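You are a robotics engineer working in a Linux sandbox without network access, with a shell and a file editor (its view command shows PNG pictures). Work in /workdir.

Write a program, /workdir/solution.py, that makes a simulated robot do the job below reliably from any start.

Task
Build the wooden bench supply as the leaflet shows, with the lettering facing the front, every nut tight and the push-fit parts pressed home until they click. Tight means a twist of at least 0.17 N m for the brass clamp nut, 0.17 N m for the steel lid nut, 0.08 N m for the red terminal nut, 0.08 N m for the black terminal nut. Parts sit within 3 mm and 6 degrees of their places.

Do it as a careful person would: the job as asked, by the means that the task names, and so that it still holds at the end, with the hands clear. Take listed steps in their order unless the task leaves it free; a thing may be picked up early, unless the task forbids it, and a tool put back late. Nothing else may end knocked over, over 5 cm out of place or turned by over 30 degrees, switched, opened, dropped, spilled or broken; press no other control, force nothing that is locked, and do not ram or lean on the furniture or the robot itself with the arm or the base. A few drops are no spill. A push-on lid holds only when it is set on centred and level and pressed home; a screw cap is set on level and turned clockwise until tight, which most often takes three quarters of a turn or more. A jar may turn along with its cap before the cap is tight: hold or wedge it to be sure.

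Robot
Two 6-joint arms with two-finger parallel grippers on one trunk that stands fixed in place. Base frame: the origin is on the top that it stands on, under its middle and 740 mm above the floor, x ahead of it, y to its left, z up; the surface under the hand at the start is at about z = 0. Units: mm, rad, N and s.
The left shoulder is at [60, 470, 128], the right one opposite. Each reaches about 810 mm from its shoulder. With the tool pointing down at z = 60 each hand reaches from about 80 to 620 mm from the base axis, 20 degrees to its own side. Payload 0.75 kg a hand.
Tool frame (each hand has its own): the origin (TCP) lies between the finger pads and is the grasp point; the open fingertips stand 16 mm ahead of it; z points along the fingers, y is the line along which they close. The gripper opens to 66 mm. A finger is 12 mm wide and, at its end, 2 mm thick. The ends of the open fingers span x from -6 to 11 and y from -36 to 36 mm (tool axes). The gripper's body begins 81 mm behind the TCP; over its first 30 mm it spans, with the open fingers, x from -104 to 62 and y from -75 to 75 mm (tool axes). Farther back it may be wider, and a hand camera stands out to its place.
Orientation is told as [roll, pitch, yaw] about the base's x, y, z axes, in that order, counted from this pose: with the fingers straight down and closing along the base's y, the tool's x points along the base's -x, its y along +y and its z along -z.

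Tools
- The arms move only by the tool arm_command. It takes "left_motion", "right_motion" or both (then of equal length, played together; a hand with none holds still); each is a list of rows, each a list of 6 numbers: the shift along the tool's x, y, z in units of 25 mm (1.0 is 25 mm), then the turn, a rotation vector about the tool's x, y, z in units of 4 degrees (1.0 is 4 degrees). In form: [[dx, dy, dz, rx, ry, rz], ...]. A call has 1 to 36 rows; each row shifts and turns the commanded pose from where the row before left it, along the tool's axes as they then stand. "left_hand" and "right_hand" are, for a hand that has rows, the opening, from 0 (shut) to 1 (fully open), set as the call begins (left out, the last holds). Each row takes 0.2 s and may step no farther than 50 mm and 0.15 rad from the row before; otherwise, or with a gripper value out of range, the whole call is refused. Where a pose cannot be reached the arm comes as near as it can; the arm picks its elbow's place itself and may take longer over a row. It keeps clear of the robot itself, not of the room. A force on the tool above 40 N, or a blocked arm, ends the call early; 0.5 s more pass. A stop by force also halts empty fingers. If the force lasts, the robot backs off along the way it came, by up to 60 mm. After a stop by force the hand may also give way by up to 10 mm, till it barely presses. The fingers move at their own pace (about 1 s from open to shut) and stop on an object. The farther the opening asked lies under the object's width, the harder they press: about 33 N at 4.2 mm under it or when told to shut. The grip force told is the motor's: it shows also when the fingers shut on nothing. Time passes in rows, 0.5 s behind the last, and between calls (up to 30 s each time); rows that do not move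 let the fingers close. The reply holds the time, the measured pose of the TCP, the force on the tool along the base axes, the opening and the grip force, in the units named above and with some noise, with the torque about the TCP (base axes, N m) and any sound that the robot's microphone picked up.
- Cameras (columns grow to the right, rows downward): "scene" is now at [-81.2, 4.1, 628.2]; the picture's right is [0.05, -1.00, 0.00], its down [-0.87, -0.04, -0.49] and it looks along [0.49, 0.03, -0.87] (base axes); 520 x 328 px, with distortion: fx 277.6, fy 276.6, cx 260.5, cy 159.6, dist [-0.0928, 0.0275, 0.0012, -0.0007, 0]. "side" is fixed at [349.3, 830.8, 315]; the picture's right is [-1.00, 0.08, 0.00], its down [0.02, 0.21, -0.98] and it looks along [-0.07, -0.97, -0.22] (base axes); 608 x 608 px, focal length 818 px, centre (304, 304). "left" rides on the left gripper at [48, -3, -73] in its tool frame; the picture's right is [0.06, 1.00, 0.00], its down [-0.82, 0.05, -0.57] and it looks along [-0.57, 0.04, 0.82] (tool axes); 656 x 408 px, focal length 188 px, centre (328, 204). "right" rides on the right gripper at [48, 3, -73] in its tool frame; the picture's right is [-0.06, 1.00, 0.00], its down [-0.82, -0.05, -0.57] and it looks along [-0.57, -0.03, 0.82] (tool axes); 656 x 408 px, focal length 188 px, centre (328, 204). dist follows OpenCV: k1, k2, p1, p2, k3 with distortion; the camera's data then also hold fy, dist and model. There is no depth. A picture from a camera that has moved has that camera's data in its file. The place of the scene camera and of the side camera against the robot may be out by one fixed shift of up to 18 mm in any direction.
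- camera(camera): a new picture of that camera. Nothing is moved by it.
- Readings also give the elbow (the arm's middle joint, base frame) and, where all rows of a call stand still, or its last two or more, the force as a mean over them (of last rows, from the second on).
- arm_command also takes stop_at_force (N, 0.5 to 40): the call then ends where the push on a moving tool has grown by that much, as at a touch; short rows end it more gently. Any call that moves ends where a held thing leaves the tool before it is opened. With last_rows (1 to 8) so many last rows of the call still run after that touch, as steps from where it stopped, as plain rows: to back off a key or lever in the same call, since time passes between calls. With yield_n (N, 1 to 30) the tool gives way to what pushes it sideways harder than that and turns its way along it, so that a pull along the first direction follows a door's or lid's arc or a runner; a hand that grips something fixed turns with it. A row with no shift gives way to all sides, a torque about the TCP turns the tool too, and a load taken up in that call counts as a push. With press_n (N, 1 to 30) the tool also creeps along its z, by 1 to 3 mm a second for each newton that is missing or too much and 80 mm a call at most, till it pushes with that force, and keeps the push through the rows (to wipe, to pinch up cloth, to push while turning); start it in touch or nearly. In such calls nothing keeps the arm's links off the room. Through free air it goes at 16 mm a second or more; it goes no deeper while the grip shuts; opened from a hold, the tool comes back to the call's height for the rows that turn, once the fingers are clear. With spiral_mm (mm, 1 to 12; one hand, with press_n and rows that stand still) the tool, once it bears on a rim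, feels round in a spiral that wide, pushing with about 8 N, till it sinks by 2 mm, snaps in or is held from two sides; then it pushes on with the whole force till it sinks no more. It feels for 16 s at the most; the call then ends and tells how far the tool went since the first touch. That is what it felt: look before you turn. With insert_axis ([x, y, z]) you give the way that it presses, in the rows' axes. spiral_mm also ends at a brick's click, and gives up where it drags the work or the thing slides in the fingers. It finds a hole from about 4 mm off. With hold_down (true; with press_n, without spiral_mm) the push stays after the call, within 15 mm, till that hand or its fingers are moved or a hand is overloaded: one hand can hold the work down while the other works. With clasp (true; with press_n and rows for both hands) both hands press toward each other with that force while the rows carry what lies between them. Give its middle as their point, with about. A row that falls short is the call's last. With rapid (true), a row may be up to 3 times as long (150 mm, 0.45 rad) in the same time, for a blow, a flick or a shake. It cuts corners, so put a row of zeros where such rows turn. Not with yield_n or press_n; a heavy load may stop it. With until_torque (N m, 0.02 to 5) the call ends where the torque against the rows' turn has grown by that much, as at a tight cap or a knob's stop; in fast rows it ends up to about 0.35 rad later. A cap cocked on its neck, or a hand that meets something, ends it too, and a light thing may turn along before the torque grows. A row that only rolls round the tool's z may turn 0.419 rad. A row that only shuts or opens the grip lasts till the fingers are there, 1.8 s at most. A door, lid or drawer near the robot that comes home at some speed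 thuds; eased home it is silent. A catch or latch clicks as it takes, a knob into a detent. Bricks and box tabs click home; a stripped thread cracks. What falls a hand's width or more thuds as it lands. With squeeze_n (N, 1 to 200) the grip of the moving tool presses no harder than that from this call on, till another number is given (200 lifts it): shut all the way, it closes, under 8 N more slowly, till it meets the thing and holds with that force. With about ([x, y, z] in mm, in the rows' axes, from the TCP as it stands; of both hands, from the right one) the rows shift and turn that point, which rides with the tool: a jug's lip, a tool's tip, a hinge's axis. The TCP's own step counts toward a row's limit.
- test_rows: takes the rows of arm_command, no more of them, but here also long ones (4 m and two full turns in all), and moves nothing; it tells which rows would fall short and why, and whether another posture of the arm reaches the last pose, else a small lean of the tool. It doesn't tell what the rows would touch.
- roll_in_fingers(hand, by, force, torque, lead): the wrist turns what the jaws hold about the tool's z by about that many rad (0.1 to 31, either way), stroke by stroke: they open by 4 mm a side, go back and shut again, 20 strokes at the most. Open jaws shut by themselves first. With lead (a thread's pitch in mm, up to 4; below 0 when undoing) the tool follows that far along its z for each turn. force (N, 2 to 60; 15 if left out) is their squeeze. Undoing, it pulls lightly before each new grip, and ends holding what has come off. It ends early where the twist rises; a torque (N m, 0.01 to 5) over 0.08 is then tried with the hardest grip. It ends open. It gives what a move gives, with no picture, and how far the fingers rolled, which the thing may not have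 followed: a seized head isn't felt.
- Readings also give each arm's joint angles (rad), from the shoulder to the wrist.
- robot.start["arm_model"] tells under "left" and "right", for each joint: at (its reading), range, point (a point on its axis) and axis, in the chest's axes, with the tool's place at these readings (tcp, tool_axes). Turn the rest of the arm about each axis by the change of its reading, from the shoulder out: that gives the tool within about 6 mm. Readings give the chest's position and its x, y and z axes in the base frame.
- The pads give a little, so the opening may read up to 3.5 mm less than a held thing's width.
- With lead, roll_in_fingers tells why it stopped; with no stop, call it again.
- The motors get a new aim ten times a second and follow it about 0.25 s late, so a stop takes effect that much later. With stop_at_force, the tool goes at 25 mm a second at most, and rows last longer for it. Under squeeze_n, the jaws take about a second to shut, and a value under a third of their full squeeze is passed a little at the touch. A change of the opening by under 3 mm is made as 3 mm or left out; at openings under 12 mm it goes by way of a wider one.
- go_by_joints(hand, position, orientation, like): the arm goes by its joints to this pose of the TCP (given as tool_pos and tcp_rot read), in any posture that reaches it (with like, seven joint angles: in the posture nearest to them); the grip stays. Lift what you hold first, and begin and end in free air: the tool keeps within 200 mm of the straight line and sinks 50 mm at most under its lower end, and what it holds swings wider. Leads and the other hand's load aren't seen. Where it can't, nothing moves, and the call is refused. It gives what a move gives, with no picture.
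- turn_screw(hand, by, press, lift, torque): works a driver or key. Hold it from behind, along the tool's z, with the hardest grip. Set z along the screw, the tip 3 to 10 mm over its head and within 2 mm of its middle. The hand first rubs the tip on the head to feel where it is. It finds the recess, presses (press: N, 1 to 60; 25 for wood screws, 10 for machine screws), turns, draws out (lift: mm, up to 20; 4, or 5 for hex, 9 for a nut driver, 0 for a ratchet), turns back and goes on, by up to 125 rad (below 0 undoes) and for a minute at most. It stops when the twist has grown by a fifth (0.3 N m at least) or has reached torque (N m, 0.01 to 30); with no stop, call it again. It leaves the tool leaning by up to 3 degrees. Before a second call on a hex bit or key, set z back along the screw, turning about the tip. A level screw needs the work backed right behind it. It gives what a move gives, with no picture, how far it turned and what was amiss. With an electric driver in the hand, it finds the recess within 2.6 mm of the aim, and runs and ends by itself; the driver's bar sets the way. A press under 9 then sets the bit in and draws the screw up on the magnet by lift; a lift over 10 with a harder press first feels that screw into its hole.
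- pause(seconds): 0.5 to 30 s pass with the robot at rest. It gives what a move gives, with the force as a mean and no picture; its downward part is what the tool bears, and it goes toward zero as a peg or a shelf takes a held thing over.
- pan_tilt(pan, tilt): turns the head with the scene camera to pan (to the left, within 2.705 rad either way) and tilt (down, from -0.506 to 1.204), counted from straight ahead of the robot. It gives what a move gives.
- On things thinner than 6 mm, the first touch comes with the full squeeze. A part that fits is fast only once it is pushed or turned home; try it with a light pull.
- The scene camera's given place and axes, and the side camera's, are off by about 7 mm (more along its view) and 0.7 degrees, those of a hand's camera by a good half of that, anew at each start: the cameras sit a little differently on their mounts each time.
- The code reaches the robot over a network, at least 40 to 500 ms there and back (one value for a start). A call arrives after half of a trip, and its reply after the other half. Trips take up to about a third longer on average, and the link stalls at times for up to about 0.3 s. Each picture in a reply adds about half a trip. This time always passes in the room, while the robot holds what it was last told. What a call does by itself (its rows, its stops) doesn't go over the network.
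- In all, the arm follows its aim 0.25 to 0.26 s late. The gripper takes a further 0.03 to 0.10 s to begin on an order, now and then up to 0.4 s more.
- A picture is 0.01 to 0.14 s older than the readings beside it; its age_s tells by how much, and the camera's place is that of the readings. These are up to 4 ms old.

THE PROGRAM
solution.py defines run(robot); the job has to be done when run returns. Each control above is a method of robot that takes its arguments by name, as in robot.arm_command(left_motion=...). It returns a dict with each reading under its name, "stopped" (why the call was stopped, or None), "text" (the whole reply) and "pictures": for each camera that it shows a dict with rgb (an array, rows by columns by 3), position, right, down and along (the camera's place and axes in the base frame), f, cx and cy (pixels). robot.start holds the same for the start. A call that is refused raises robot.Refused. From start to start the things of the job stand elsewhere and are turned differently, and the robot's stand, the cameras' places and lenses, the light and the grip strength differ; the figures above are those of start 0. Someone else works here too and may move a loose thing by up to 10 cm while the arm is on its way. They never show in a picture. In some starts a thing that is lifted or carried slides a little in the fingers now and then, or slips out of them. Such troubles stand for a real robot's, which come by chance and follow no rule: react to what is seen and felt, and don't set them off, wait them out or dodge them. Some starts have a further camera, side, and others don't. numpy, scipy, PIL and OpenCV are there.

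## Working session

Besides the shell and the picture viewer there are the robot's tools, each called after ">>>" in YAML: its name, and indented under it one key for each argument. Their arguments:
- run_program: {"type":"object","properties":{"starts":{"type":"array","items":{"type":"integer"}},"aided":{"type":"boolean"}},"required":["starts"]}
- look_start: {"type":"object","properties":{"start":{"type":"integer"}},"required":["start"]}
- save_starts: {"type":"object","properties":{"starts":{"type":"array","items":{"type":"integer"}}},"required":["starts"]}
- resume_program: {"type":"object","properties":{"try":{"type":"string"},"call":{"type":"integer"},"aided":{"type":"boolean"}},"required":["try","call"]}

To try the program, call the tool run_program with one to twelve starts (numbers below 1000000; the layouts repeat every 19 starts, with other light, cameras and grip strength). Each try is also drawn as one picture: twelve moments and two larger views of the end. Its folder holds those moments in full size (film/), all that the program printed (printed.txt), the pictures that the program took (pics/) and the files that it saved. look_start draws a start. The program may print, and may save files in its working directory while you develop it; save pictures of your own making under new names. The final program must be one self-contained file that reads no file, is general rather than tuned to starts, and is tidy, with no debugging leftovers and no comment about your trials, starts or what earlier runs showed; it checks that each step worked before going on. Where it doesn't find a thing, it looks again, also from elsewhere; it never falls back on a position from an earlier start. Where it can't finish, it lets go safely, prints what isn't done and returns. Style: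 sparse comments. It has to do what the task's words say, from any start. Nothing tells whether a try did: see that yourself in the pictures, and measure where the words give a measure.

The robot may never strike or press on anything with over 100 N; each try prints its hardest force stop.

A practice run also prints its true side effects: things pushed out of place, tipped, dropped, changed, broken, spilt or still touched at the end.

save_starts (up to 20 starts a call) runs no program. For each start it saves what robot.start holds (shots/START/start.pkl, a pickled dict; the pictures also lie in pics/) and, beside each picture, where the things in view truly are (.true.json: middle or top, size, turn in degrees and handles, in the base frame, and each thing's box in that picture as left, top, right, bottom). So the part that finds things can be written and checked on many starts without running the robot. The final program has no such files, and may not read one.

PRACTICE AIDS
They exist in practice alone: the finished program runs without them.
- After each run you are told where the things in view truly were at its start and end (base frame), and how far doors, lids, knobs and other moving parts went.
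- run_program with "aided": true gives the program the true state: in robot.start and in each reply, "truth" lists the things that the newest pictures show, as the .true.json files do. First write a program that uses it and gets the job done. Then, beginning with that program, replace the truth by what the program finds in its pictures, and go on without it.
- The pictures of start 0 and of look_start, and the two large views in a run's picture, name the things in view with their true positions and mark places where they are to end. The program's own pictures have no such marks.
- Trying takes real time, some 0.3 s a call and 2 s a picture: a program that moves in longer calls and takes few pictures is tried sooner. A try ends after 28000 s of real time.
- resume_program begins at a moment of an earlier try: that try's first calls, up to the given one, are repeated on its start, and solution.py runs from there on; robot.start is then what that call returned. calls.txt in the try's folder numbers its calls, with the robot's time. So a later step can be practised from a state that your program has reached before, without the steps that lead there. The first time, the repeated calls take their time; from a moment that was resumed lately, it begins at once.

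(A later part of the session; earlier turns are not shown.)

```bash
cd /workdir && cat src/i_kit.py src/j_world.py src/l_hands.py
```

```text
# ---------------------------------------------------------------- the parts and their places

ROUND = [rot(Z * a * DEG) @ Y for a in range(0, 180, 15)]
ANY_TURN = range(0, 360, 15)
EITHER_WAY = UPRIGHT, ON_SIDE


class Thing:
    """A shape with a pose that rides on a parent: another thing, an arm, or none for the table.

    rests: the ways in which it may lie, the usual one first; racked: where the rack may hold it.
    A pinch is (point, closing axes, width).
    """

    def __init__(self, name, solids, pinches=(), rests=(UPRIGHT,), racked=None, rolls=False):
        self.name, self.shape = name, Shape(solids, matt=name == 'transformer')
        self.pinches, self.rests, self.racked, self.rolls = pinches, [self.grounded(T) for T in rests], racked, rolls
        self.parent, self.local, self.last_seen = None, None, None
        self.way, self.turns, self.done = 'set', (0,), False

    @property
    def pose(self):
        return self.local if self.parent is None else self.parent.pose @ self.local

    @pose.setter
    def pose(self, T):
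        self.local = T if self.parent is None else inv(self.parent.pose) @ T

    @property
    def middle(self):
        return apply(self.pose, self.shape.middle)

    @property
    def top(self):
        return apply(self.pose, self.shape.corners)[:, 2].max()

    def grounded(self, T):
        """The pose of like tilt in which the thing lies on the table, over the origin."""
        return shift(*-apply(T, self.shape.middle)[:2], -apply(T, self.shape.corners)[:, 2].min()) @ T

    def nearest_rest(self, T):
        """The pose on the table that is most like T."""
        ups = [rest[2, :3] for rest in self.rests] + [T[2, :3] * (1, 1, 0)] * int(self.rolls and abs(T[2, 2]) < 0.7)
        R = lean(T[:3, :3] @ min(ups, key=lambda up: tilt_of(up, T[2, :3])), Z) @ T[:3, :3]
        return shift(*apply(T, self.shape.middle)[:2]) @ self.grounded(frame(R=R))

    def looks_round(self, T):
        return self.turns is ANY_TURN and abs(T[2, 2]) > 0.9

    def attach(self, parent, local=None):
        self.local = (self.pose if parent is None else inv(parent.pose) @ self.pose) if local is None else local
        self.parent = parent

    def lose(self):
        self.last_seen = self.pose
        self.parent, self.local = None, None


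class Part(Thing):
    """A part with its seat on a host.

    way: how it is fixed; entry: how far above the seat it first meets the host; lead: how much deeper it is surely in;
    turns: the turns that fit; drop: how far above the seat the fingers must let go;
    low: pinches that leave its top free for the other hand; spare: pinches that only serve to carry it.
    """

    def __init__(self, name, solids, host, seat, way, entry, lead, pinches, turns=(0,), low=(), spare=(),
                 torque=0.0, drop=0.0, **more):
        super().__init__(name, solids, pinches, **more)
        self.host, self.seat, self.way, self.entry, self.lead = host, shift(*seat), way, entry, lead
        self.turns, self.turn, self.low, self.spare, self.torque, self.drop = turns, 0, low, spare, torque, drop
        self.fast = False

    @property
    def seated(self):
        return self.host.pose @ self.seat @ spin(Z, self.turn)

    @property
    def height(self):
        return (inv(self.seated) @ self.pose)[2, 3]

    def misfit(self, T):
        """How far a pose is beside the seat, above it, and turned from it in degrees."""
        D = inv(self.seated) @ T
        turned = 0 if self.turns is ANY_TURN else min(abs(wrap(heading(D[:3, 0]) + self.turn - a)) for a in self.turns)
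        return norm(D[:2, 3]), D[2, 3], max(tilt_of(D[:3, 2]), turned)

    @property
    def engaged(self):
        """Whether the part stands in the mouth of its seat or deeper, with no hand on it."""
        aside, high, turned = self.misfit(self.pose)
        return not isinstance(self.parent, Arm) and aside < 4 and -5 < high < self.entry and turned < 12


def round_part(name, solids, host, seat, way, entry, lead, height, rests=(UPRIGHT, ON_SIDE, UPSIDE_DOWN), **more):
    width = 2 * max(norm(s.low[:, :2], axis=1).mean() for s in solids) - 0.2
    return Part(name, solids, host, seat, way, entry, lead, [((0, 0, height), ROUND, width)], ANY_TURN, rests=rests, rolls=True, **more)


def panel(name, colour, case, y, slot, **more):
    return Part(name, [box(-69.5, 69.5, -1.5, 1.5, 0, 60, colour)], case, (0, y, 12), 'set', 60, 5,
                [((x, 0, 50), [Y], 3) for x in (0, -20, 20)], low=[((x, 0, 48), [Y], 3) for x in (-45, 45)],
                rests=(), racked=shift(0, slot, 6), **more)


def kit():
    """The case and its parts, in the leaflet's order."""
    case = Thing('case', case_solids(), [((70.5 * k, y, 62), [X], 9) for y in (0, -30, 25) for k in SIDES])
    board = Part('board', board_solids(), case, (0, -36, 22.6), 'set', 6, 3, [((0, -11, 8), [X], 9.6), ((0, -11, 10), [Y], 15.4)])
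    lid = Part('lid', lid_solids(), case, (0, 0, 76), 'set', 20, 5, [((x, 34.5, 22), [Y], 11.5) for x in (0, -10, 10)])
    parts = [
        round_part('transformer', transformer_solids(), case, (0, 42, 13), 'set', 44, 5, 20, EITHER_WAY),
        round_part('disc', disc_solids(), case, (0, 42, 43), 'set', 14, 4, 3, drop=3.5, racked=shift(-28, -209, 16)),
        round_part('brass nut', nut_solids(11.65, 4.3, 16, BRASS), case, (0, 42, 47), 'screw', 10, 2.5, 10.5, torque=0.17),
        board,
        Part('heat sink', sink_solids(), board, (24, 0, 0), 'push', 5, 1.5, [((0, 2, 23), [X], 32)],
             low=[((0, 1, 6), [X], 32)], spare=[((0, 3, 15), [Z], 30)], rests=[spin(X, 103), spin(X, -90)]),
        Part('capacitor', capacitor_solids(), board, (-22, 0, 0), 'push', 5, 1.5, [((0, 0, 23), ROUND, 22)],
             low=[((0, 0, 6), ROUND, 22)], rests=[ON_SIDE], rolls=True),
        panel('back panel', BLACK, case, 79, 45, turns=(0, 180)),
        panel('front panel', CREAM, case, -79, 0),
        lid,
        *(round_part('lid nut', nut_solids(10.68, 4, 15, STEEL), lid, (54 * k, 62, 0), 'screw', 16.3, 2.5, 10, torque=0.17)
          for k in SIDES),
        Part('outlet', plug_solids((11.8, 8, 8), (9.9, 6, 12), BLUE), lid, (8, -12, 0), 'push', 12, 4,
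             [((0, 0, 6), [Y], 16), ((0, 0, 6), [X], 23.6)], (0, 180), spare=[((0, 3, -2), [Z], 20)],
             rests=[spin(X, 79), UPRIGHT, UPSIDE_DOWN]),
        Part('voltmeter', voltmeter_solids(), lid, (-35.65, -12, 0), 'push', 14, 4, [((0, 0, 6), [Y], 29.8), ((0, 0, 6), [X], 48.6)],
             rests=[UPRIGHT, spin(X, 82), spin(X, -82), UPSIDE_DOWN]),
        Part('switch', switch_solids(), lid, (43.85, -12, 0), 'push', 12, 4, [((0, 0, 6), [Y], 22), ((0, 0, 6), [X], 16)],
             spare=[((3, 0, -1), [Z], 22)], rests=[spin(Y, -82), UPRIGHT, spin(Y, 82)]),
        round_part('red nut', nut_solids(8.1, 0.1, 13, RED), lid, (-48, -58, 3.8), 'screw', 10, 2.5, 9, EITHER_WAY, torque=0.08),
        round_part('black nut', nut_solids(8.1, 0.1, 13, BLACK), lid, (-8, -58, 3.8), 'screw', 10, 2.5, 9, EITHER_WAY, torque=0.08),
        round_part('knob', knob_solids(), lid, (44, -58, 2), 'push', 11.5, 2.5, 11)]
    return case, parts
# ---------------------------------------------------------------- clearance and paths

MARGIN = 14.0


@functools.lru_cache(None)
def hand_points(gap):
    """Points on the gripper, and the berth that each one needs."""
    points = np.r_[fingers(gap).skin(3.0), gripper_body().skin(9.0)]
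    return points, 0.4 + 0.04 * (16.5 - points[:, 2])


class World:
    """What is known of the things on the table."""

    def __init__(self):
        self.case, self.parts = kit()
        self.rack, self.stand = Thing('rack', rack_solids()), Thing('stand', stand_solids())
        self.stand.pose = np.eye(4)
        self.things = [self.case, *self.parts, self.rack, self.stand]
        self.members = (), self.case.shape

    def part(self, name):
        return next(part for part in self.parts if part.name == name)

    def work(self):
        """The case with all that is fixed to it, as one shape."""
        members = tuple(p for p in self.parts if p.done)
        if members != self.members[0]:
            solids = [s.moved(inv(self.case.pose) @ t.pose) for t in (self.case, *members) for s in t.shape.solids]
            self.members = members, Shape(solids)
        return self.members[1]

    def add_fixture(self, name, solids):
        self.things.append(Thing(name, solids))
        self.things[-1].pose = np.eye(4)

    def placed(self, *without):
        """(shape, pose) of every thing whose place is known and that no hand holds."""
        return [(t.shape, t.pose) for t in self.things
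                if t.local is not None and t not in without and not isinstance(t.parent, Arm)]

    def near(self, point, reach, *without):
        return [(s, T) for s, T in self.placed(*without) if norm(apply(T, s.middle) - point) < s.radius + reach]

    def loose(self, near, reach):
        """The other parts that lie about within reach of a thing, the nearest first."""
        gaps = [(p.shape.distance(apply(inv(p.pose) @ near.pose, near.shape.skin(5.0)), reach).min(), p)
                for p in self.parts if p is not near and p.local is not None and p.parent is None]
        return [p for gap, p in sorted(gaps, key=lambda g: g[0]) if gap < reach]

    @staticmethod
    def rise(thing, T, shape, P):
        """How far a thing must rise from pose T to lie on top of a shape at pose P."""
        points = apply(T, thing.shape.skin(5.0))
        sky = points.mean(0) + 3000 * Z
        depth = shape.cast(apply(inv(P), sky), (points - sky) @ P[:3, :3])[0]
        return 3000 * (1 - np.percentile(np.minimum(depth, 1), 4))

    def support(self, thing, T):
        others = self.near(apply(T, thing.shape.middle), thing.shape.radius, thing)
        return max((self.rise(thing, T, shape, P) for shape, P in others), default=0.0)

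    def covers(self, part):
        """The loose parts that lie on a part."""
        return [p for p in self.loose(part, 8.0)
                if p.middle[2] > part.middle[2] + 2 and self.rise(part, part.pose, p.shape, p.pose) > 0]

    @staticmethod
    def rooms(points, berth, obstacles):
        """The spare room between some points and the table and each obstacle."""
        middle = (points.min(0) + points.max(0)) / 2
        reach = norm(points - middle, axis=1).max() + 28
        return np.array([(points[:, 2] - berth).min()] + [
            (shape.distance(apply(inv(T), points), 28.0) - berth).min()
            for shape, T in obstacles if norm(apply(T, shape.middle) - middle) < reach + shape.radius])

    def hand_rooms(self, T, gap, obstacles, held=None):
        points, berth = hand_points(round(gap))
        if held:
            skin = apply(held.local, held.shape.skin(5.0))
            points, berth = np.r_[points, skin], np.r_[berth, np.full(len(skin), 2.0)]
        return self.rooms(apply(T, points), berth, obstacles)

    def room(self, arm, T, obstacles):
        return self.hand_rooms(T, arm.gap, obstacles, arm.held).min()

    def route(self, arm, goal, more=()):
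        """Poses that lead an arm to the goal clear of everything; near the ends it may be as close as they are."""
        obstacles, start = [*self.placed(), *more], arm.pose
        ends = [(T[:3, 3], self.room(arm, T, obstacles)) for T in (start, goal)]
        best, most = [], -np.inf
        for rise in (None, 0, 35, 70, 110, 160):
            level = max(start[2, 3], goal[2, 3]) + (rise or 0)
            via = [] if rise is None else [within_reach(arm.hand, raised(T, level - T[2, 3]))
                                           for T in (start, goal) if level > T[2, 3] + 1]
            if all(slack(arm.hand, T) > -0.1 for T in via):
                spare = np.inf
                for T in (forward(arm.hand, q) for q in arm.joint_path(via + [goal], 14.0)):
                    needed = min(MARGIN, *(r - 1.5 + 0.5 * norm(T[:2, 3] - p[:2]) for p, r in ends))
                    spare = min(spare, self.room(arm, T, obstacles) - needed)
                    if spare < min(most, 0):
                        break
                if spare > most:
                    best, most = via, spare
                if spare >= 0:
                    break
        return best + [goal]
# ---------------------------------------------------------------- handling parts

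SURVEY = [(150, 60, 0), (300, 60, 0), (430, 60, 0), (430, 220, 0), (430, 380, 0), (290, 380, 0), (290, 220, 0),
          (150, 220, 0), (200, 330, 90), (160, 160, 150)]
BESIDE = [(-40, 45), (-40, -45), (-55, 0), (-25, 70), (-25, -70), (55, 0)]
WIDE = [(0, 105), (0, -105), (40, 90), (40, -90)]
SLIDES = [(0, 3, 0), (0, 7, 0), (0, -4, 0), (4, 0, 0), (-4, 0, 0), (0, 1, 10), (0, 1, -10), (0, 2, 22), (0, 2, -22)]


class Hands:
    """Looking at parts, taking them and letting them go."""

    def __init__(self, robot):
        self.link, self.world = Link(robot), World()
        self.arms = [Arm(self.link, hand) for hand in SIDE]
        self.planner = Planner(self.world, self.arms)

    def other(self, arm):
        return self.arms[1 - self.arms.index(arm)]

    def go(self, arm, goal):
        other = self.other(arm)
        if not arm.move(*self.world.route(arm, goal, [(fingers(round(other.gap)), other.pose), (gripper_body(), other.pose)])):
            raise Trouble(f'the {arm.hand} arm was stopped on its way')

    def park(self, arm):
        if norm(gap6(arm.pose, home(arm.hand))[:3]) > 30:
            self.go(arm, home(arm.hand))

    def views_from(self, arm, places):
        """Views from high over some (x, y, yaw)."""
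        views = []
        self.park(self.other(arm))
        arm.grip(66)
        for x, y, yaw in places:
            T = within_reach(arm.hand, tool((x, y, 165), yaw, -10))
            if slack(arm.hand, T) > 0 and self.world.room(arm, T, self.world.placed()) > MARGIN:
                self.go(arm, T)
                views.append(arm.look())
        return views

    def survey(self):
        return [view for arm in self.arms for s in [SIDE[arm.hand]]
                for view in self.views_from(arm, [(x, -s * y, s * yaw) for x, y, yaw in SURVEY])]

    def views_around(self, point):
        """Views by the nearer free hand of the surroundings of a point."""
        arm = min((arm for arm in self.arms if not arm.held), key=lambda arm: norm(point - shoulder(arm.hand)))
        places = np.array([(-60, 70), (-60, -70), (50, -70), (50, 70), (0, 0)]) + point[:2]
        return self.views_from(arm, [(x, y, 0) for x, y in np.clip(places, (130, -400), (440, 400))])

    def find(self, part):
        """Looks for a part near where it was last, then all over the table."""
        if part.last_seen is not None:
            point = apply(part.last_seen, part.shape.middle)
            Finder(self.world, self.views_around(point), square(point, 190)).find(part)
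        if part.local is None:
            Finder(self.world, self.survey()).find(part)
        if part.local is None:
            raise Trouble(f'the {part.name} was not found')

    def find_case(self):
        case, work = self.world.case, self.world.work()
        views = self.views_around(case.middle)
        yaws = heading(case.pose[:3, 0]) + np.arange(-48, 49, 6)
        guesses = [T for _, T in Mosaic(views, 40, square(case.middle, 240), 3.0).search(work, np.eye(4), yaws, 4)]
        prior = belief((20, 20, 1.5), (0.5, 0.5, 15))
        fit = max((Fit(work, views, T, prior, (), (16, 10, 6, 3, 2), spacing=4) for T in [case.pose, *guesses]), key=lambda f: f.score)
        if fit.score > 0.22:
            case.pose = fit.pose

    def look_beside(self, arm, T, rise):
        """Views from beside a working pose; from farther out if the hand holds something large."""
        views, obstacles = [], self.world.placed()
        places, count = (WIDE, 2) if arm.held and arm.held.shape.radius > 100 else (BESIDE, 1)
        flat = lean(T[:3, 2], -Z) @ T[:3, :3]
        for more, aside in itertools.product((15, 45, 80), places):
            eye = frame(T[:3, 3] + flat[:, :2] @ aside + Z * (rise + more), T)
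            if len(views) < count and slack(arm.hand, eye) > 0 and self.world.room(arm, eye, obstacles) > MARGIN:
                self.go(arm, eye)
                views.append(arm.look())
        return views

    def look_down(self, arm, T, rise):
        self.go(arm, within_reach(arm.hand, raised(T, rise)))
        return arm.look()

    def fit(self, thing, views, prior, anchor, guess=None, spans=(8, 4, 2)):
        others = self.world.near(apply(anchor, thing.shape.middle), thing.shape.radius + 80, thing)
        return Fit(thing.shape, views, anchor if guess is None else guess, prior, others, spans, anchor)

    def measure(self, part, views):
        """Refines the poses of a loose part and its neighbours; tells whether it is still there."""
        finder = Finder(self.world, views)
        for neighbour in self.world.loose(part, 35.0):
            score, T = finder.judge(neighbour, neighbour.pose)
            if score > FOUND:
                neighbour.pose = T
        score, T = finder.polish(part, *finder.judge(part, part.pose))
        if score > 0.8 * FOUND:
            part.pose = T
        return score > 0.8 * FOUND

    def track(self, host, views, mm=3.0, search=True):
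        """Moves the case, with all that is on it, to where the views show it, and above all one of its members."""
        case, work = self.world.case, self.world.work()
        others = self.world.near(case.middle, 200, case, *self.world.members[0])
        level = shift(*case.pose[:2, 3]) @ spin(Z, heading(case.pose[:3, 0]))
        fit = Fit(work, views, case.pose, belief((mm, mm, 1.5), (0.5, 0.5, mm / 1.5)), others, (6, 3, 2), level, 3.5)
        pivot = shift(*views[-1].tool[:3, 3])
        for reach, turn in ((7, 7), (16, 14), (28, 22)):
            if fit.score > 0.3 or not search:
                break
            guesses = [shift(*rot(Z * k * np.pi / 3) @ X * reach) @ level for k in range(6)]
            guesses += [pivot @ spin(Z, turn * k) @ inv(pivot) @ level for k in SIDES]
            prior = belief((20, 20, 1.5), (0.5, 0.5, 15))
            fit = max(fit, *(Fit(work, views, g, prior, others, (16, 10, 6, 3, 2), spacing=4) for g in guesses), key=lambda f: f.score)
        if fit.score > 0.2 and fit.count > 60:
            case.pose = fit.pose
        elif search:
            self.find_case()
            raise Trouble('the case was not seen where it had been')
        if host is not case:
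            case.pose = self.fit(host, views, belief(0.8, 0.4), host.pose, spans=(3, 2)).pose @ inv(host.local)
        return fit

    def clear_height(self, arm, part, T):
        """How far above a working pose the open hand is clear of everything."""
        top, obstacles = part.top - apply(T, (0, 0, 16.5))[2], self.world.placed()
        return next((h for h in top + np.arange(20, 80, 10) if self.world.room(arm, raised(T, h), obstacles) > 7), top + 80)

    def approach(self, arm, part, grip):
        """Brings the open hand over a grip and returns the views on the way."""
        self.park(self.other(arm))
        arm.grip(66)
        T = part.pose @ grip.pose
        rise = self.clear_height(arm, part, T)
        return self.look_beside(arm, T, rise) + [self.look_down(arm, T, rise)]

    def fetch(self, part, arm, grip, leeway):
        """Lifts a loose part; tells whether it lay as it should for this grip, within some leeway in the grip's cost."""
        cost = self.planner.pick_cost(part, grip)
        if not self.measure(part, self.approach(arm, part, grip)):
            part.lose()
            return False
        if self.planner.pick_cost(part, grip) > cost + leeway or reach_cost(arm.hand, part.pose @ grip.pose) == np.inf:
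            return False
        self.pick(arm, part, grip)
        arm.line(raised(arm.pose, 25), 5.0)
        self.check_hold(arm, arm.look())
        return True

    def pick(self, arm, part, grip):
        part.last_seen, T = part.pose, part.pose @ grip.pose
        arm.grip(grip.opening)
        arm.line(raised(T, max(part.top - apply(T, (0, 0, 16.5))[2] + 5, 9)), 6.0)
        arm.line(raised(T, 8), 4.0)
        arm.close_in(T, within=0.6, tries=7)
        self.clasp(arm, part, grip)

    def clasp(self, arm, part, grip):
        """Shuts the fingers, which centre the part between them."""
        gap = arm.grip(0)
        if not max(grip.width - 4.5, 0.5) < gap < grip.width + 2.5:
            arm.grip(grip.opening)
            raise Trouble(f'the {part.name} did not come between the fingers')
        arm.held, arm.width, arm.hold = part, grip.width, grip
        part.attach(arm)
        point = apply(part.local, grip.point)
        squared = frame(point * (1, 0, 1), lean(part.local[:3, :3] @ grip.pose[:3, 1], Y))
        part.local = squared @ shift(*-point) @ part.local

    def check_hold(self, arm, view):
        """Refines how a part lies in the fingers, where it may have slid."""
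        part, prior = arm.held, belief((1.5, 0.25, 1.0), (0.6, 2.5, 0.6), view.tool)
        fit, still = (Fit(part.shape, [view], view.tool @ part.local, prior * k) for k in (1, 400))
        slides = [view.tool @ shift(x, 0, 12 + z) @ spin(Y, turn) @ shift(z=-12) @ part.local for x, z, turn in SLIDES]
        slid = max(fit, *(Fit(part.shape, [view], T, prior) for T in slides), key=lambda f: f.score)
        trust = 1 if fit.score > 1.15 * still.score + 0.04 else min(fit.score / 0.45, 1) ** 2
        if slid.score > 1.15 * max(fit.score, still.score) + 0.04:
            fit, trust = slid, 1
        part.local = nudge(part.local, trust * gap6(part.local, inv(view.tool) @ fit.pose))
        view.hide([(fingers(view.gap), view.tool), (part.shape, view.tool @ part.local)])
        return fit

    def release(self, arm, parent=None, spare=9):
        part = arm.held
        arm.relax()
        part.attach(parent)
        arm.held = None
        arm.grip(arm.width + spare)

    def put_down(self, arm, Q):
        part = arm.held
        self.check_hold(arm, self.look_down(arm, Q @ inv(part.local), 30))
        T = Q @ inv(part.local)
        arm.line(raised(T, 10), 4.0)
        arm.close_in(T, apply(part.local, part.shape.middle), 2.0, 1.5, 3)
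        arm.dip(5, 2)
        self.release(arm)
        part.pose = part.nearest_rest(part.pose) if part.rests else Q
        arm.line(raised(arm.pose, 30), 6.0)

    def stow(self, arm):
        plan = self.planner.resting(arm)
        if not plan:
            raise Trouble(f'no place was found for the {arm.held.name}')
        self.park(self.other(arm))
        self.put_down(arm, *plan)

    def hand_over(self, giver, given, taken, H):
        part, taker = giver.held, self.other(giver)
        self.go(giver, H @ inv(part.local))
        self.check_hold(giver, giver.look())
        taker.grip(taken.opening)
        self.go(taker, backed(part.pose @ taken.pose, 50))
        P, hand = part.pose, [(fingers(round(giver.gap)), giver.pose)]
        for back in (20, 0):
            view = taker.look()
            fit = max((Fit(part.shape, [view], shift(*d) @ P, belief(3, 1.5), hand, anchor=P)
                       for d in 4 * np.array([0 * X, X, -X, Y, -Y, Z, -Z])), key=lambda f: f.score)
            P = fit.pose
            taker.line(backed(P @ taken.pose, back), 4.0)
        taker.settle(P @ taken.pose)
        held = part.local
        part.pose = P
        try:
            self.clasp(taker, part, taken)
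        except Trouble:
            part.local = held
            taker.line(backed(taker.pose, 50), 6.0)
            raise
        giver.held = None
        giver.relax()
        giver.grip(given.opening)
        giver.line(backed(giver.pose, 50), 6.0)
        self.park(giver)
        self.check_hold(taker, taker.look())

    def take(self, part):
        """Gets a part into a hand with a grip that can seat it, by way of the other hand or the table if need be."""
        planner = self.planner
        for leeway in range(2, 32, 3):
            for arm in self.arms:
                if arm.held is part and arm.hold in seat_grips(part):
                    return arm
                if arm.held:
                    self.stow(arm)
            if part.local is None:
                self.find(part)
            blockers = self.world.covers(part)
            direct = not blockers and planner.direct(part)[1]
            if direct:
                self.fetch(part, *direct, leeway)
                continue
            passing = not blockers and part.low and planner.handover(part)[1]
            if passing:
                if self.fetch(part, *passing[:2], leeway):
                    self.hand_over(*passing)
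                continue
            moved, plan = part, not blockers and part.rests and planner.closer(part)[1]
            for blocker in blockers or self.world.loose(part, 40.0):
                if not plan and blocker.rests:
                    moved, plan = blocker, planner.aside(blocker)[1]
            if not plan:
                part.lose()
                raise Trouble(f'no grip was found for the {part.name}')
            if self.fetch(moved, *plan[:2], leeway):
                self.put_down(plan[0], plan[2])
        raise Trouble(f'the {part.name} could not be taken')

    def slide_case(self):
        """Draws the case closer if its nuts would be out of easy reach."""
        case, plan = self.world.case, self.planner.case_move()
        if plan:
            arm, grip, goal = plan
            self.track(case, self.approach(arm, case, grip))
            self.pick(arm, case, grip)
            arm.line(goal @ inv(case.local), 3.0, free=False)
            self.release(arm)
            arm.line(raised(arm.pose, 50), 6.0)
            arm.grip(66)
            self.track(case, [arm.look()], 5.0)
```

```bash
cd /workdir && cat src/e_models.py src/k_plan.py
```

```text
# ---------------------------------------------------------------- the kit, in mm and rgb

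LOOKS = []


def material(*looks, spread=1.0):
    """A material by its colours from shade to glare; a single colour stands for a matt one."""
    looks = np.float32(looks)
    LOOKS.append((looks if len(looks) > 1 else looks * np.float32([[0.45], [1], [1.45]]), spread))
    return len(LOOKS) - 1


MAT_COLOUR = (120, 150, 130)
MAT, PINE = material(MAT_COLOUR, spread=0.5), material((182, 136, 90))
FOAM, CREAM = material((70, 71, 76), spread=0.65), material((190, 180, 152))
WOOD = material((24, 15, 9), (55, 34, 21), (150, 103, 70), (232, 144, 100), (165, 128, 108), (76, 62, 46))
BLACK = material((14, 15, 14), (48, 48, 49), (86, 86, 86), spread=0.8)
WHITE = material((78, 80, 78), (205, 202, 197), (255, 255, 255), spread=0.7)
STEEL = material((90, 102, 97), (58, 70, 65), (60, 61, 65), (112, 112, 118), (191, 190, 197), (255, 255, 255), spread=0.65)
BRASS = material((62, 58, 24), (165, 128, 55), (218, 172, 75), (255, 222, 105), (255, 255, 160), (255, 255, 255), (208, 216, 150),
                 (180, 168, 85))
COPPER = material((50, 30, 11), (111, 62, 32), (165, 93, 50), (238, 156, 96))
RED = material((65, 20, 17), (185, 50, 45), (250, 66, 60), (250, 105, 98))
BLUE = material((18, 35, 66), (38, 66, 124), (59, 101, 196), (95, 132, 235))
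NAVY = material((18, 23, 40), (38, 43, 70), (52, 57, 96), (95, 102, 135))
GREEN = material((12, 34, 22), (22, 66, 42), (44, 116, 77), (82, 152, 112), (130, 195, 158), (54, 88, 66), (20, 36, 26))
HOLE = material((14, 9, 5), (45, 38, 26), (100, 88, 72))
DISPLAY = material((38, 20, 22), (70, 42, 43), (130, 68, 66))
SIDES = (-1, 1)
UPRIGHT, ON_SIDE, UPSIDE_DOWN = np.eye(4), spin(X, 90), spin(X, 180)


@functools.lru_cache(None)
def fingers(gap):
    knee = rectangle(-18.0, 17.2, 4.7, 23.2)
    one = [prism(knee, -29, 16.5, BLACK, rectangle(-1.3, 8.9, 0, 0.9)),
           prism(rectangle(-27.2, 17, 7.3, 27), -54, -29, BLACK, knee),
           rod(15.5, -51.5, 13, -27.5, -6, BLACK, weight=0).moved(spin(X, 90)),
           box(-21, 20.5, 6, 27, -79, -54, BLACK, weight=0)]
    one = [s.moved(shift(y=gap / 2)) for s in one]
    return Shape(one + [s.moved(np.diag([1.0, -1, 1, 1])) for s in one], matt=True)


@functools.lru_cache(None)
def gripper_body():
    s = [box(x, x + 11, -78, 78, -105, -79, BLACK) for x in range(-22, 22, 11)]
    s += [box(x, x + 14, -21, 21, -100, -72, BLACK) for x in range(22, 64, 14)]
    s += [box(x, x + 11, -35, 35, -140, -100, BLACK) for x in range(-110, 22, 11)]
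    return Shape(s + [box(-25, 25, -30, 30, -215, -140, BLACK)])


def post(x, y, r, z0, z1, colour=STEEL, tip=1.0):
    return [rod(x, y, r, z0, z1 - 3 * tip, colour, n=12), rod(x, y, r, z1 - 3 * tip, z1, colour, top=r - tip, n=12)]


def case_solids():
    s = [box(-75, 75, -85, 85, 4, 12, WOOD), box(-60, 60, -70, 70, 0, 4, BLACK, weight=0), rod(0, 42, 27, 12, 13, BLACK, n=32),
         rod(0, 42, 7, 13, 30, WHITE), rod(0, 42, 2.6, 30, 57, STEEL, n=12)]
    for k in SIDES:
        s += [box(70 * k, 75 * k, -85, 85, 12, 72, WOOD), box(66 * k, 70 * k, -77.2, 77.2, 12, 72, WOOD),
              rod(54 * k, 62, 3.6, 12, 70.5, BRASS, n=12), *post(54 * k, 62, 2.5, 70.5, 92.3)]
        s += [box(66 * k, 70 * k, 80.8 * j, 85 * j, 12, 72, WOOD) for j in SIDES]
        s += [rod(46 * k, y, 3.5, 12, 21, WHITE, n=12) for y in (-24, -48)] + [rod(46 * k, 12 * k - 36, 1.6, 21, 27, STEEL, n=8, weight=0)]
    return s


def lid_solids():
    s, x = [], -75
    for x0, x1, half in ((-58.1, -13.2, 13.1), (-2.1, 18.15, 6.1), (37.2, 50.5, 9.5)):
        s += [box(x, x0, -85, 85, -4, 0, WOOD), box(x0, x1, -85, -12 - half, -4, 0, WOOD), box(x0, x1, half - 12, 85, -4, 0, WOOD)]
        x = x1
    s += [box(x, 75, -85, 85, -4, 0, WOOD), box(-29.5, 29.5, 28.75, 40.25, 17, 27, PINE)]
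    for k in SIDES:
        s += [decal(circle(54 * k, 62, 2.7, 12), 0, HOLE), box(20.4 * k, 29.5 * k, 29.5, 39.5, 0, 17, PINE)]
    for x, colour in ((-48, RED), (-8, BLACK)):
        s += [rod(x, -58, 8.7, 0, 3.8, colour), rod(x, -58, 2.3, -7, 13.5, BRASS, n=12)]
    return s + [rod(44, -58, 5, 0, 2, STEEL, n=12), rod(44, -58, 2.5, 2, 13.5, STEEL, n=12)]


def board_solids():
    a = np.linspace(-36, 36, 5) * DEG
    s = [box(-52, 52, -21, 21, -1.6, 0, GREEN), box(-4.8, 4.8, -18.7, -3.3, 0, 14, BLUE), box(-4.7, 4.7, 5.3, 16.8, 0, 4.9, BLACK),
         decal(np.r_[[(-22, 0)], np.c_[-22 - 15.3 * np.cos(a), 15.3 * np.sin(a)]], 0, WHITE)]
    s += [decal(circle(46 * k, 12 * k, 2.1, 10), 0, HOLE, weight=0.5) for k in SIDES]
    return s + [decal(circle(x, 0, 1, 8), 0, HOLE, 2, weight=0.5) for x in (-27, -17, 11, 37)]


def sink_solids():
    s = [box(-16, 16, -4, 0, 0, 30, STEEL), box(-5, 5, -8.5, -4, 3, 17, BLACK, weight=0.3)]
    s += [box(7.6 * k - 0.8, 7.6 * k + 0.8, 0, 8.7, 0, 30, STEEL) for k in range(-2, 3)]
    return s + [rod(13 * k, 0, 0.8, -5, 0, STEEL, n=8) for k in SIDES]


def capacitor_solids():
    s = [rod(0, 0, 11, 0, 30, NAVY, n=24), decal(circle(0, 0, 8.6), 30, STEEL), box(-11.1, -10, -3, 3, 3.5, 29.5, WHITE)]
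    return s + [rod(5 * k, 0, 0.8, -5, 0, STEEL, n=8) for k in SIDES]


def plug_solids(cap, body, colour):
    """A part that clicks into the lid; cap and body are half width, half depth and height."""
    (a, b, high), (c, d, low) = cap, body
    return [box(-a, a, -b, b, 0, high, colour), box(-c, c, -d, d, 1.2 - low, 0, BLACK),
            prism(rectangle(1.2 - c, c - 1.2, 1.2 - d, d - 1.2), -low, 1.2 - low, BLACK, rectangle(-c, c, -d, d))]


def switch_solids():
    rocker = np.array(rectangle(-6, 6, -9, 9))
    return plug_solids((8, 11, 7.8), (6.3, 9.5, 12), RED) + [Solid(np.c_[rocker, [7] * 4], np.c_[rocker, (8.2, 8.2, 12, 12)], RED)]


def voltmeter_solids():
    return plug_solids((24.3, 14.9, 8.7), (22.2, 13, 14), BLACK) + [
        decal(rectangle(-21, 21, -10, 10), 8.7, DISPLAY, weight=0.3), decal(rectangle(-21.1, 21.1, -14.1, -11.05), 8.7, WHITE)]


def nut_solids(r, foot, height, colour):
    return [rod(0, 0, 0.55 * r, 0, foot, colour, weight=0), rod(0, 0, r, foot, height, colour), decal(circle(0, 0, 2.65, 12), height, HOLE)]


def knob_solids():
    return [rod(0, 0, 10.85, 0, 17, WHITE), decal(circle(0, 0, 3, 12), 0, HOLE).moved(UPSIDE_DOWN)]


def transformer_solids():
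    return [rod(0, 0, 25, 0, 3.3, COPPER, top=28.3, n=28), rod(0, 0, 28.3, 3.3, 25.9, COPPER, n=28),
            rod(0, 0, 28.3, 25.9, 30, COPPER, top=24.7, n=28), decal(circle(0, 0, 10.3), 30, HOLE, weight=0.7)]


def disc_solids():
    return [rod(0, 0, 21.6, 0, 2.2, STEEL, n=28), rod(0, 0, 9.6, 2.2, 4, STEEL, weight=0.5), decal(circle(0, 0, 3.1, 12), 4, HOLE)]


def rack_solids():
    s = [box(-57.3, 57.3, -179, 60, 0, 6, PINE), box(-57, 2, -238, -179, 0, 6, PINE), box(-47.7, 47.7, -146.6, -122.7, 6, 16, FOAM),
         rod(-28, -209, 10, 6, 16, PINE, weight=0)]
    for k in SIDES:
        s += [box(27 * k, 36 * k, -76.6, -43, 6, 18, PINE)] + [box(-42.5, 42.5, y + 1.7 * k, y + 9 * k, 6, 22, PINE) for y in (0, 45)]
    return s


def stand_solids():
    """The robot's own camera post and arm bases."""
    mast = Solid(np.c_[circle(0, 0, 24), [110] * 20], np.c_[circle(-170, 0, 24), [620] * 20], BLACK)
    return [mast, rod(0, 0, 50, 0, 45, BLACK), rod(0, 0, 36, 45, 110, BLACK),
            *(rod(60, 470 * k, r, 0, z, BLACK) for k in SIDES for r, z in ((108, 14), (75, 170)))]
# ---------------------------------------------------------------- choosing grips

LEANS = (0, 7, -7, 14, -14, 21, -21, 28, -28, 35, -35, 42, -42)
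SPARE, ROLL = 13, 2.8


class Grip:
    """A way to hold a part: the tool's pose in the part's frame, the width held, and a cost."""

    def __init__(self, point, axis, approach, width, cost, pad):
        R = np.c_[np.cross(axis, approach), axis, approach]
        self.point, self.width, self.cost = point, width, cost
        self.pose = frame(point - R @ (pad, 0, 12), R)
        self.opening = min(width + SPARE, 66)


def grips(part, pinches, down=-Z, leans=LEANS, pad=2.0):
    """Grips that come from the direction down, in the part's frame, leaning about their closing axis."""
    found = []
    for rank, (point, axes, width) in enumerate(pinches):
        for axis in (sign * a for a in axes for sign in SIDES if abs(a @ down) < 0.35):
            straight = unit(down - (down @ axis) * axis)
            found += [Grip(np.array(point, float), axis, rot(axis * a * DEG) @ straight, width,
                           0.7 * rank + 0.1 * abs(a) + 3 * abs(axis @ down), pad) for a in leans]
    return found


def turning_grips(part, P, Q):
    """Grips that can lift a part from pose P and lay it down in pose Q."""
    far = tilt_of(P[2, :3], Q[2, :3]) > 45
    found = grips(part, [*part.pinches, *part.low, *part.spare], -unit(P[2, :3] + Q[2, :3]), LEANS[:5] if far else LEANS)
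    return [g for g in found if max(abs(T[2, :3] @ g.pose[:3, 1]) for T in (P, Q)) < 0.3]


@functools.lru_cache(None)
def seat_grips(part):
    return grips(part, part.pinches, leans=(0,), pad=0.0) if part.way == 'screw' else grips(part, part.pinches, leans=LEANS[:-2])


def press_grips(part):
    """Poses of the nearly shut fingertips just over the top of a part, at its higher end unless it is a push fit."""
    (x, y, _), axes, width = part.pinches[0]
    if part.way == 'push':
        x, y = 0, 0
    else:
        x = np.copysign(0.6 * part.shape.corners[:, 0].max(), (inv(part.seated) @ part.pose)[2, 0])
        y *= part.name == 'lid'
    top = 100 - part.shape.cast(np.array([x, y + 1e-3, 100.0]), -Z[None])[0][0]
    return grips(part, [((x, y, top + 8), axes if part.way == 'push' else [X, Y][:1 + (width > 6)], 5)], leans=LEANS[:7], pad=3.8)


def reach_cost(hand, T, rise=25, roll=0.0):
    """What it costs an arm to work at a pose and above it; infinite out of reach."""
    least = min(slack(hand, T), slack(hand, raised(T, rise)))
    return np.inf if least < 0 else 10 * max(0.15 - least, 0) + 0.2 * abs(joints(hand, T)[5] - roll)


def cheapest(options, more):
    """The option of least cost among (cost, ...), where more(option) adds a slow part to the cost."""
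    best, least = None, np.inf
    for option in sorted(options, key=lambda o: o[0]):
        if option[0] >= least:
            break
        cost = option[0] + more(*option[1:])
        if cost < least:
            best, least = option[1:], cost
    return least, best


def few(options, more, count):
    """For each arm, the first few of some (cost, arm, ...) whose slow cost is finite, with that cost added."""
    found = []
    for option in sorted(options, key=lambda o: o[0]):
        if option[0] < np.inf and sum(f[1] is option[1] for f in found) < count:
            found += [(option[0] + cost, *option[1:]) for cost in [more(*option[1:])] if cost < np.inf]
    return found


def backed(T, mm):
    return T @ shift(z=-mm)


class Planner:
    def __init__(self, world, arms):
        self.world, self.arms = world, arms

    def crowding(self, part, P, grip, opening):
        """The cost of coming down on a part at pose P with a grip; infinite if the hand would hit something."""
        obstacles, cost = self.world.placed(part), 0.0
        for rise in (0, 12, 30, 60):
            T = raised(P @ grip.pose, rise)
            rooms = self.world.hand_rooms(T, opening, obstacles)
            if min(rooms.min(), self.world.hand_rooms(T, opening, [(part.shape, P)]).min()) < 0:
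                return np.inf
            cost = max(cost, 0.06 * (np.maximum(6 - rooms, 0) ** 2).sum())
        return cost

    def pick_cost(self, part, grip, P=None):
        return self.crowding(part, part.pose if P is None else P, grip, grip.opening)

    def seating(self, arm, part, grip):
        """The cost of seating a part held with a grip, and the best turn."""
        roll = -ROLL * SIDE[arm.hand] * (part.way == 'screw')
        seats = {turn: raised(part.host.pose @ part.seat @ spin(Z, turn), part.drop) for turn in part.turns}
        options = [(reach_cost(arm.hand, S @ grip.pose, part.entry + 12, roll), turn) for turn, S in seats.items()]
        return cheapest(options, lambda turn: self.crowding(part, seats[turn], grip, grip.width + 9))

    def direct(self, part):
        """The best (arm, grip) that takes a part from where it stands straight to its seat."""
        if tilt_of(part.pose[:3, 2]) > 30:
            return np.inf, None
        options = [(grip.cost + reach_cost(arm.hand, part.pose @ grip.pose), arm, grip) for arm in self.arms for grip in seat_grips(part)]

        def more(arm, grip):
            cost = self.seating(arm, part, grip)[0]
            return cost + self.pick_cost(part, grip) if cost < np.inf else cost
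        return cheapest(options, more)

    def finals(self, part, count=4):
        """Some good (cost, arm, grip) for seating a part."""
        options = [(g.cost, arm, g) for arm in self.arms for g in seat_grips(part)]
        if part.turns is ANY_TURN:
            options = [o for o in options if abs(o[2].pose[1, 1]) > 0.999]
        return few(options, lambda arm, grip: self.seating(arm, part, grip)[0], count)

    def picks(self, part, P, among, count=4):
        """Some good (cost, arm, grip) for lifting a part from pose P."""
        options = [(g.cost + reach_cost(arm.hand, P @ g.pose), arm, g) for arm in self.arms for g in among]
        return few(options, lambda arm, grip: self.pick_cost(part, grip, P), count)

    def meeting(self, part, giver, given, taken):
        """The cost of passing a part from one grip to another, and the part's pose for it."""
        least = np.inf
        for (a, gap_a), (b, gap_b) in itertools.permutations(((given, given.opening), (taken, taken.opening))):
            body = [(s, a.pose) for s in (fingers(round(a.width)), gripper_body())]
            for back, gap in ((0, b.width), (0, gap_b), (12, gap_b), (35, gap_b)):
                points, berth = hand_points(round(gap))
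                points = apply(backed(b.pose, back), points)
                least = min(least, *((s.distance(apply(inv(T), points)) - 2 * berth + 0.8).min() for s, T in body))
        if least < 0.5:
            return np.inf, None
        taker, = [arm for arm in self.arms if arm is not giver]
        across, down = unit(given.pose[:3, 2] - taken.pose[:3, 2]), unit(given.pose[:3, 2] + taken.pose[:3, 2])
        level = np.c_[Y * SIDE[giver.hand], -Z, -X * SIDE[giver.hand]] @ np.c_[across, down, np.cross(across, down)].T
        poses = [shift(x, 0, 215) @ spin(Z, a) @ spin(Y, b) @ frame(R=level) for x in (170, 240) for a in (0, -25, 25) for b in (0, -25, 25)]
        costs = [reach_cost(giver.hand, H @ given.pose) + reach_cost(taker.hand, H @ taken.pose) for H in poses]
        return min(costs) + 0.3 * max(5 - least, 0) ** 2, poses[np.argmin(costs)]

    def handover(self, part):
        """The best (giver, its grip, the taker's grip, meeting pose)."""
        finals = self.finals(part, 8)
        picks = self.picks(part, part.pose, grips(part, part.low, -part.pose[2, :3]), 14)
        options = [(a + b, giver, given, taken) for a, giver, given in picks for b, taker, taken in finals if taker is not giver]
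        cost, best = cheapest(options, lambda *option: self.meeting(part, *option)[0])
        return cost, best and (*best, self.meeting(part, *best)[1])

    def spots(self, part):
        """Places on the table with room around a part."""
        grid = np.mgrid[90:430:20, -420:421:20, 10:11].reshape(3, -1).T.astype(float)
        room = np.min([shape.distance(apply(inv(T), grid), 150.0) for shape, T in self.world.placed(part)], 0) - part.shape.radius
        room = np.minimum(room, 45) - 0.2 * np.maximum(norm(grid[:, None] - [shoulder(h) for h in SIDE], axis=2).min(1) - 480, 0)
        found = []
        for k in np.argsort(-room + 0.03 * np.abs(grid[:, 1])):
            if room[k] > 14 and len(found) < 24 and all(norm(grid[k] - p) > 45 for _, p in found):
                found.append((0.08 * (45 - room[k]), grid[k]))
        return [(cost, shift(*p[:2])) for cost, p in found]

    def staging(self, part, rest, then=None):
        """The best (arm, grip, pose) for laying a part down in a rest, where one of some (cost, arm, grip) can take it next."""
        picks, options = self.picks(part, part.pose, turning_grips(part, part.pose, rest)), []
        for (cost, spot), yaw in itertools.product(self.spots(part) if picks else (), range(0, 360, 30)):
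            Q = spot @ spin(Z, yaw) @ rest
            steps = [min(((c + reach_cost(arm.hand, Q @ g.pose), arm, g) for c, arm, g in among), key=lambda o: o[0])
                     for among in (picks, then) if among]
            options.append((cost + sum(step[0] for step in steps), *steps[0][1:], Q, steps[-1][2]))
        cost, best = cheapest(options, lambda arm, grip, Q, after: sum(self.pick_cost(part, g, Q) for g in (grip, after)))
        return cost, best and best[:3]

    def aside(self, part):
        return self.staging(part, part.grounded(part.nearest_rest(part.pose)))

    def resting(self, arm):
        """The best pose for laying down the part that an arm holds, as it is held."""
        part = arm.held
        rests = [*part.rests, part.grounded(part.pose)]
        places = [(cost + 10 * (rest is rests[-1]), spot @ spin(Z, yaw) @ rest)
                  for cost, spot in self.spots(part) for yaw in range(0, 360, 45) for rest in rests]
        options = [(cost + reach_cost(arm.hand, Q @ inv(part.local)), Q) for cost, Q in [*places, (2, part.last_seen)]]
        return cheapest(options, lambda Q: self.pick_cost(part, arm.hold, Q))[1]

    def closer(self, part):
        """The best (arm, grip, pose) that leaves a part easier to take for its seat."""
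        rests = [part.grounded(part.nearest_rest(part.pose)), *part.rests]
        rests = [R for R in rests if tilt_of(R[2, :3], part.pose[2, :3]) < 105]
        for rest in sorted(rests, key=lambda R: tilt_of(R[:3, 2]) // 60 + tilt_of(R[2, :3], part.pose[2, :3]) / 200):
            if tilt_of(rest[:3, 2]) < 30:
                then = self.finals(part)
            elif part.low:
                takers = {taker for _, taker, _ in self.finals(part, 1)}
                then = [(g.cost, arm, g) for arm in self.arms if takers - {arm} for g in grips(part, part.low, -rest[2, :3], (0, 21, -21))]
            else:
                better = min((R for R in part.rests if tilt_of(R[2, :3], rest[2, :3]) < 105), key=lambda R: tilt_of(R[:3, 2]))
                then = [(g.cost, arm, g) for arm in self.arms for g in turning_grips(part, rest, better)]
            cost, best = self.staging(part, rest, sorted(then, key=lambda o: o[0])[:8])
            if best:
                return cost, best
        return np.inf, None

    def strain(self, C):
        """How far the seats still to be reached lie beyond the arms' easy reach, with the case at pose C."""
        total = 0.0
        for part in self.world.parts:
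            if part.way == 'screw' and not part.done:
                seat = C @ (np.eye(4) if part.host is self.world.case else part.host.seat) @ part.seat
                wrist = seat[:3, 3] + Z * (HAND + part.entry + 35)
                total += max(min(norm(wrist - shoulder(hand)) for hand in SIDE) - 578, 0)
        return total

    def case_move(self):
        """(arm, grip, pose) for sliding the case within reach, or None if that gains nothing."""
        case = self.world.case
        if self.strain(case.pose) < 8 or self.world.part('lid').done:
            return None
        loose = [(t.shape, t.pose) for t in self.world.things if t.local is not None and t.parent is None and t is not case]
        rim = case.shape.skin(6.0)
        rim = np.r_[rim, rim[rim[:, 2] < 5] * (1, 1, 0) + Z * 8][(np.abs(np.r_[rim, rim[rim[:, 2] < 5]][:, :2]) > (74, 84)).any(1)]
        steps = [np.array([x, y, 0, 0, 0, a * DEG]) for x in range(-42, 15, 7) for y in range(-42, 43, 7) for a in (0, -8, 8, -16, 16)]
        options = [(self.strain(nudge(case.pose, d)) + 0.05 * norm(d[:3]) + 8 * abs(d[5]), d) for d in steps if norm(d[:3]) < 45]

        def room(T):
            return min(shape.distance(apply(inv(P) @ T, rim)).min() for shape, P in loose)

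        needed = min(room(case.pose) - 0.5, 7)
        cost, best = cheapest(options, lambda d: 0 if all(room(nudge(case.pose, d * k)) > needed for k in (1, 0.66, 0.33)) else np.inf)
        if cost > self.strain(case.pose) - 3:
            return None
        goal = nudge(case.pose, best[0])
        picks = [(c + reach_cost(arm.hand, goal @ g.pose), arm, g) for c, arm, g in self.picks(case, case.pose, grips(case, case.pinches))]
        cost, best = cheapest(picks, lambda arm, grip: self.pick_cost(case, grip, goal))
        return best and (*best, goal)
```

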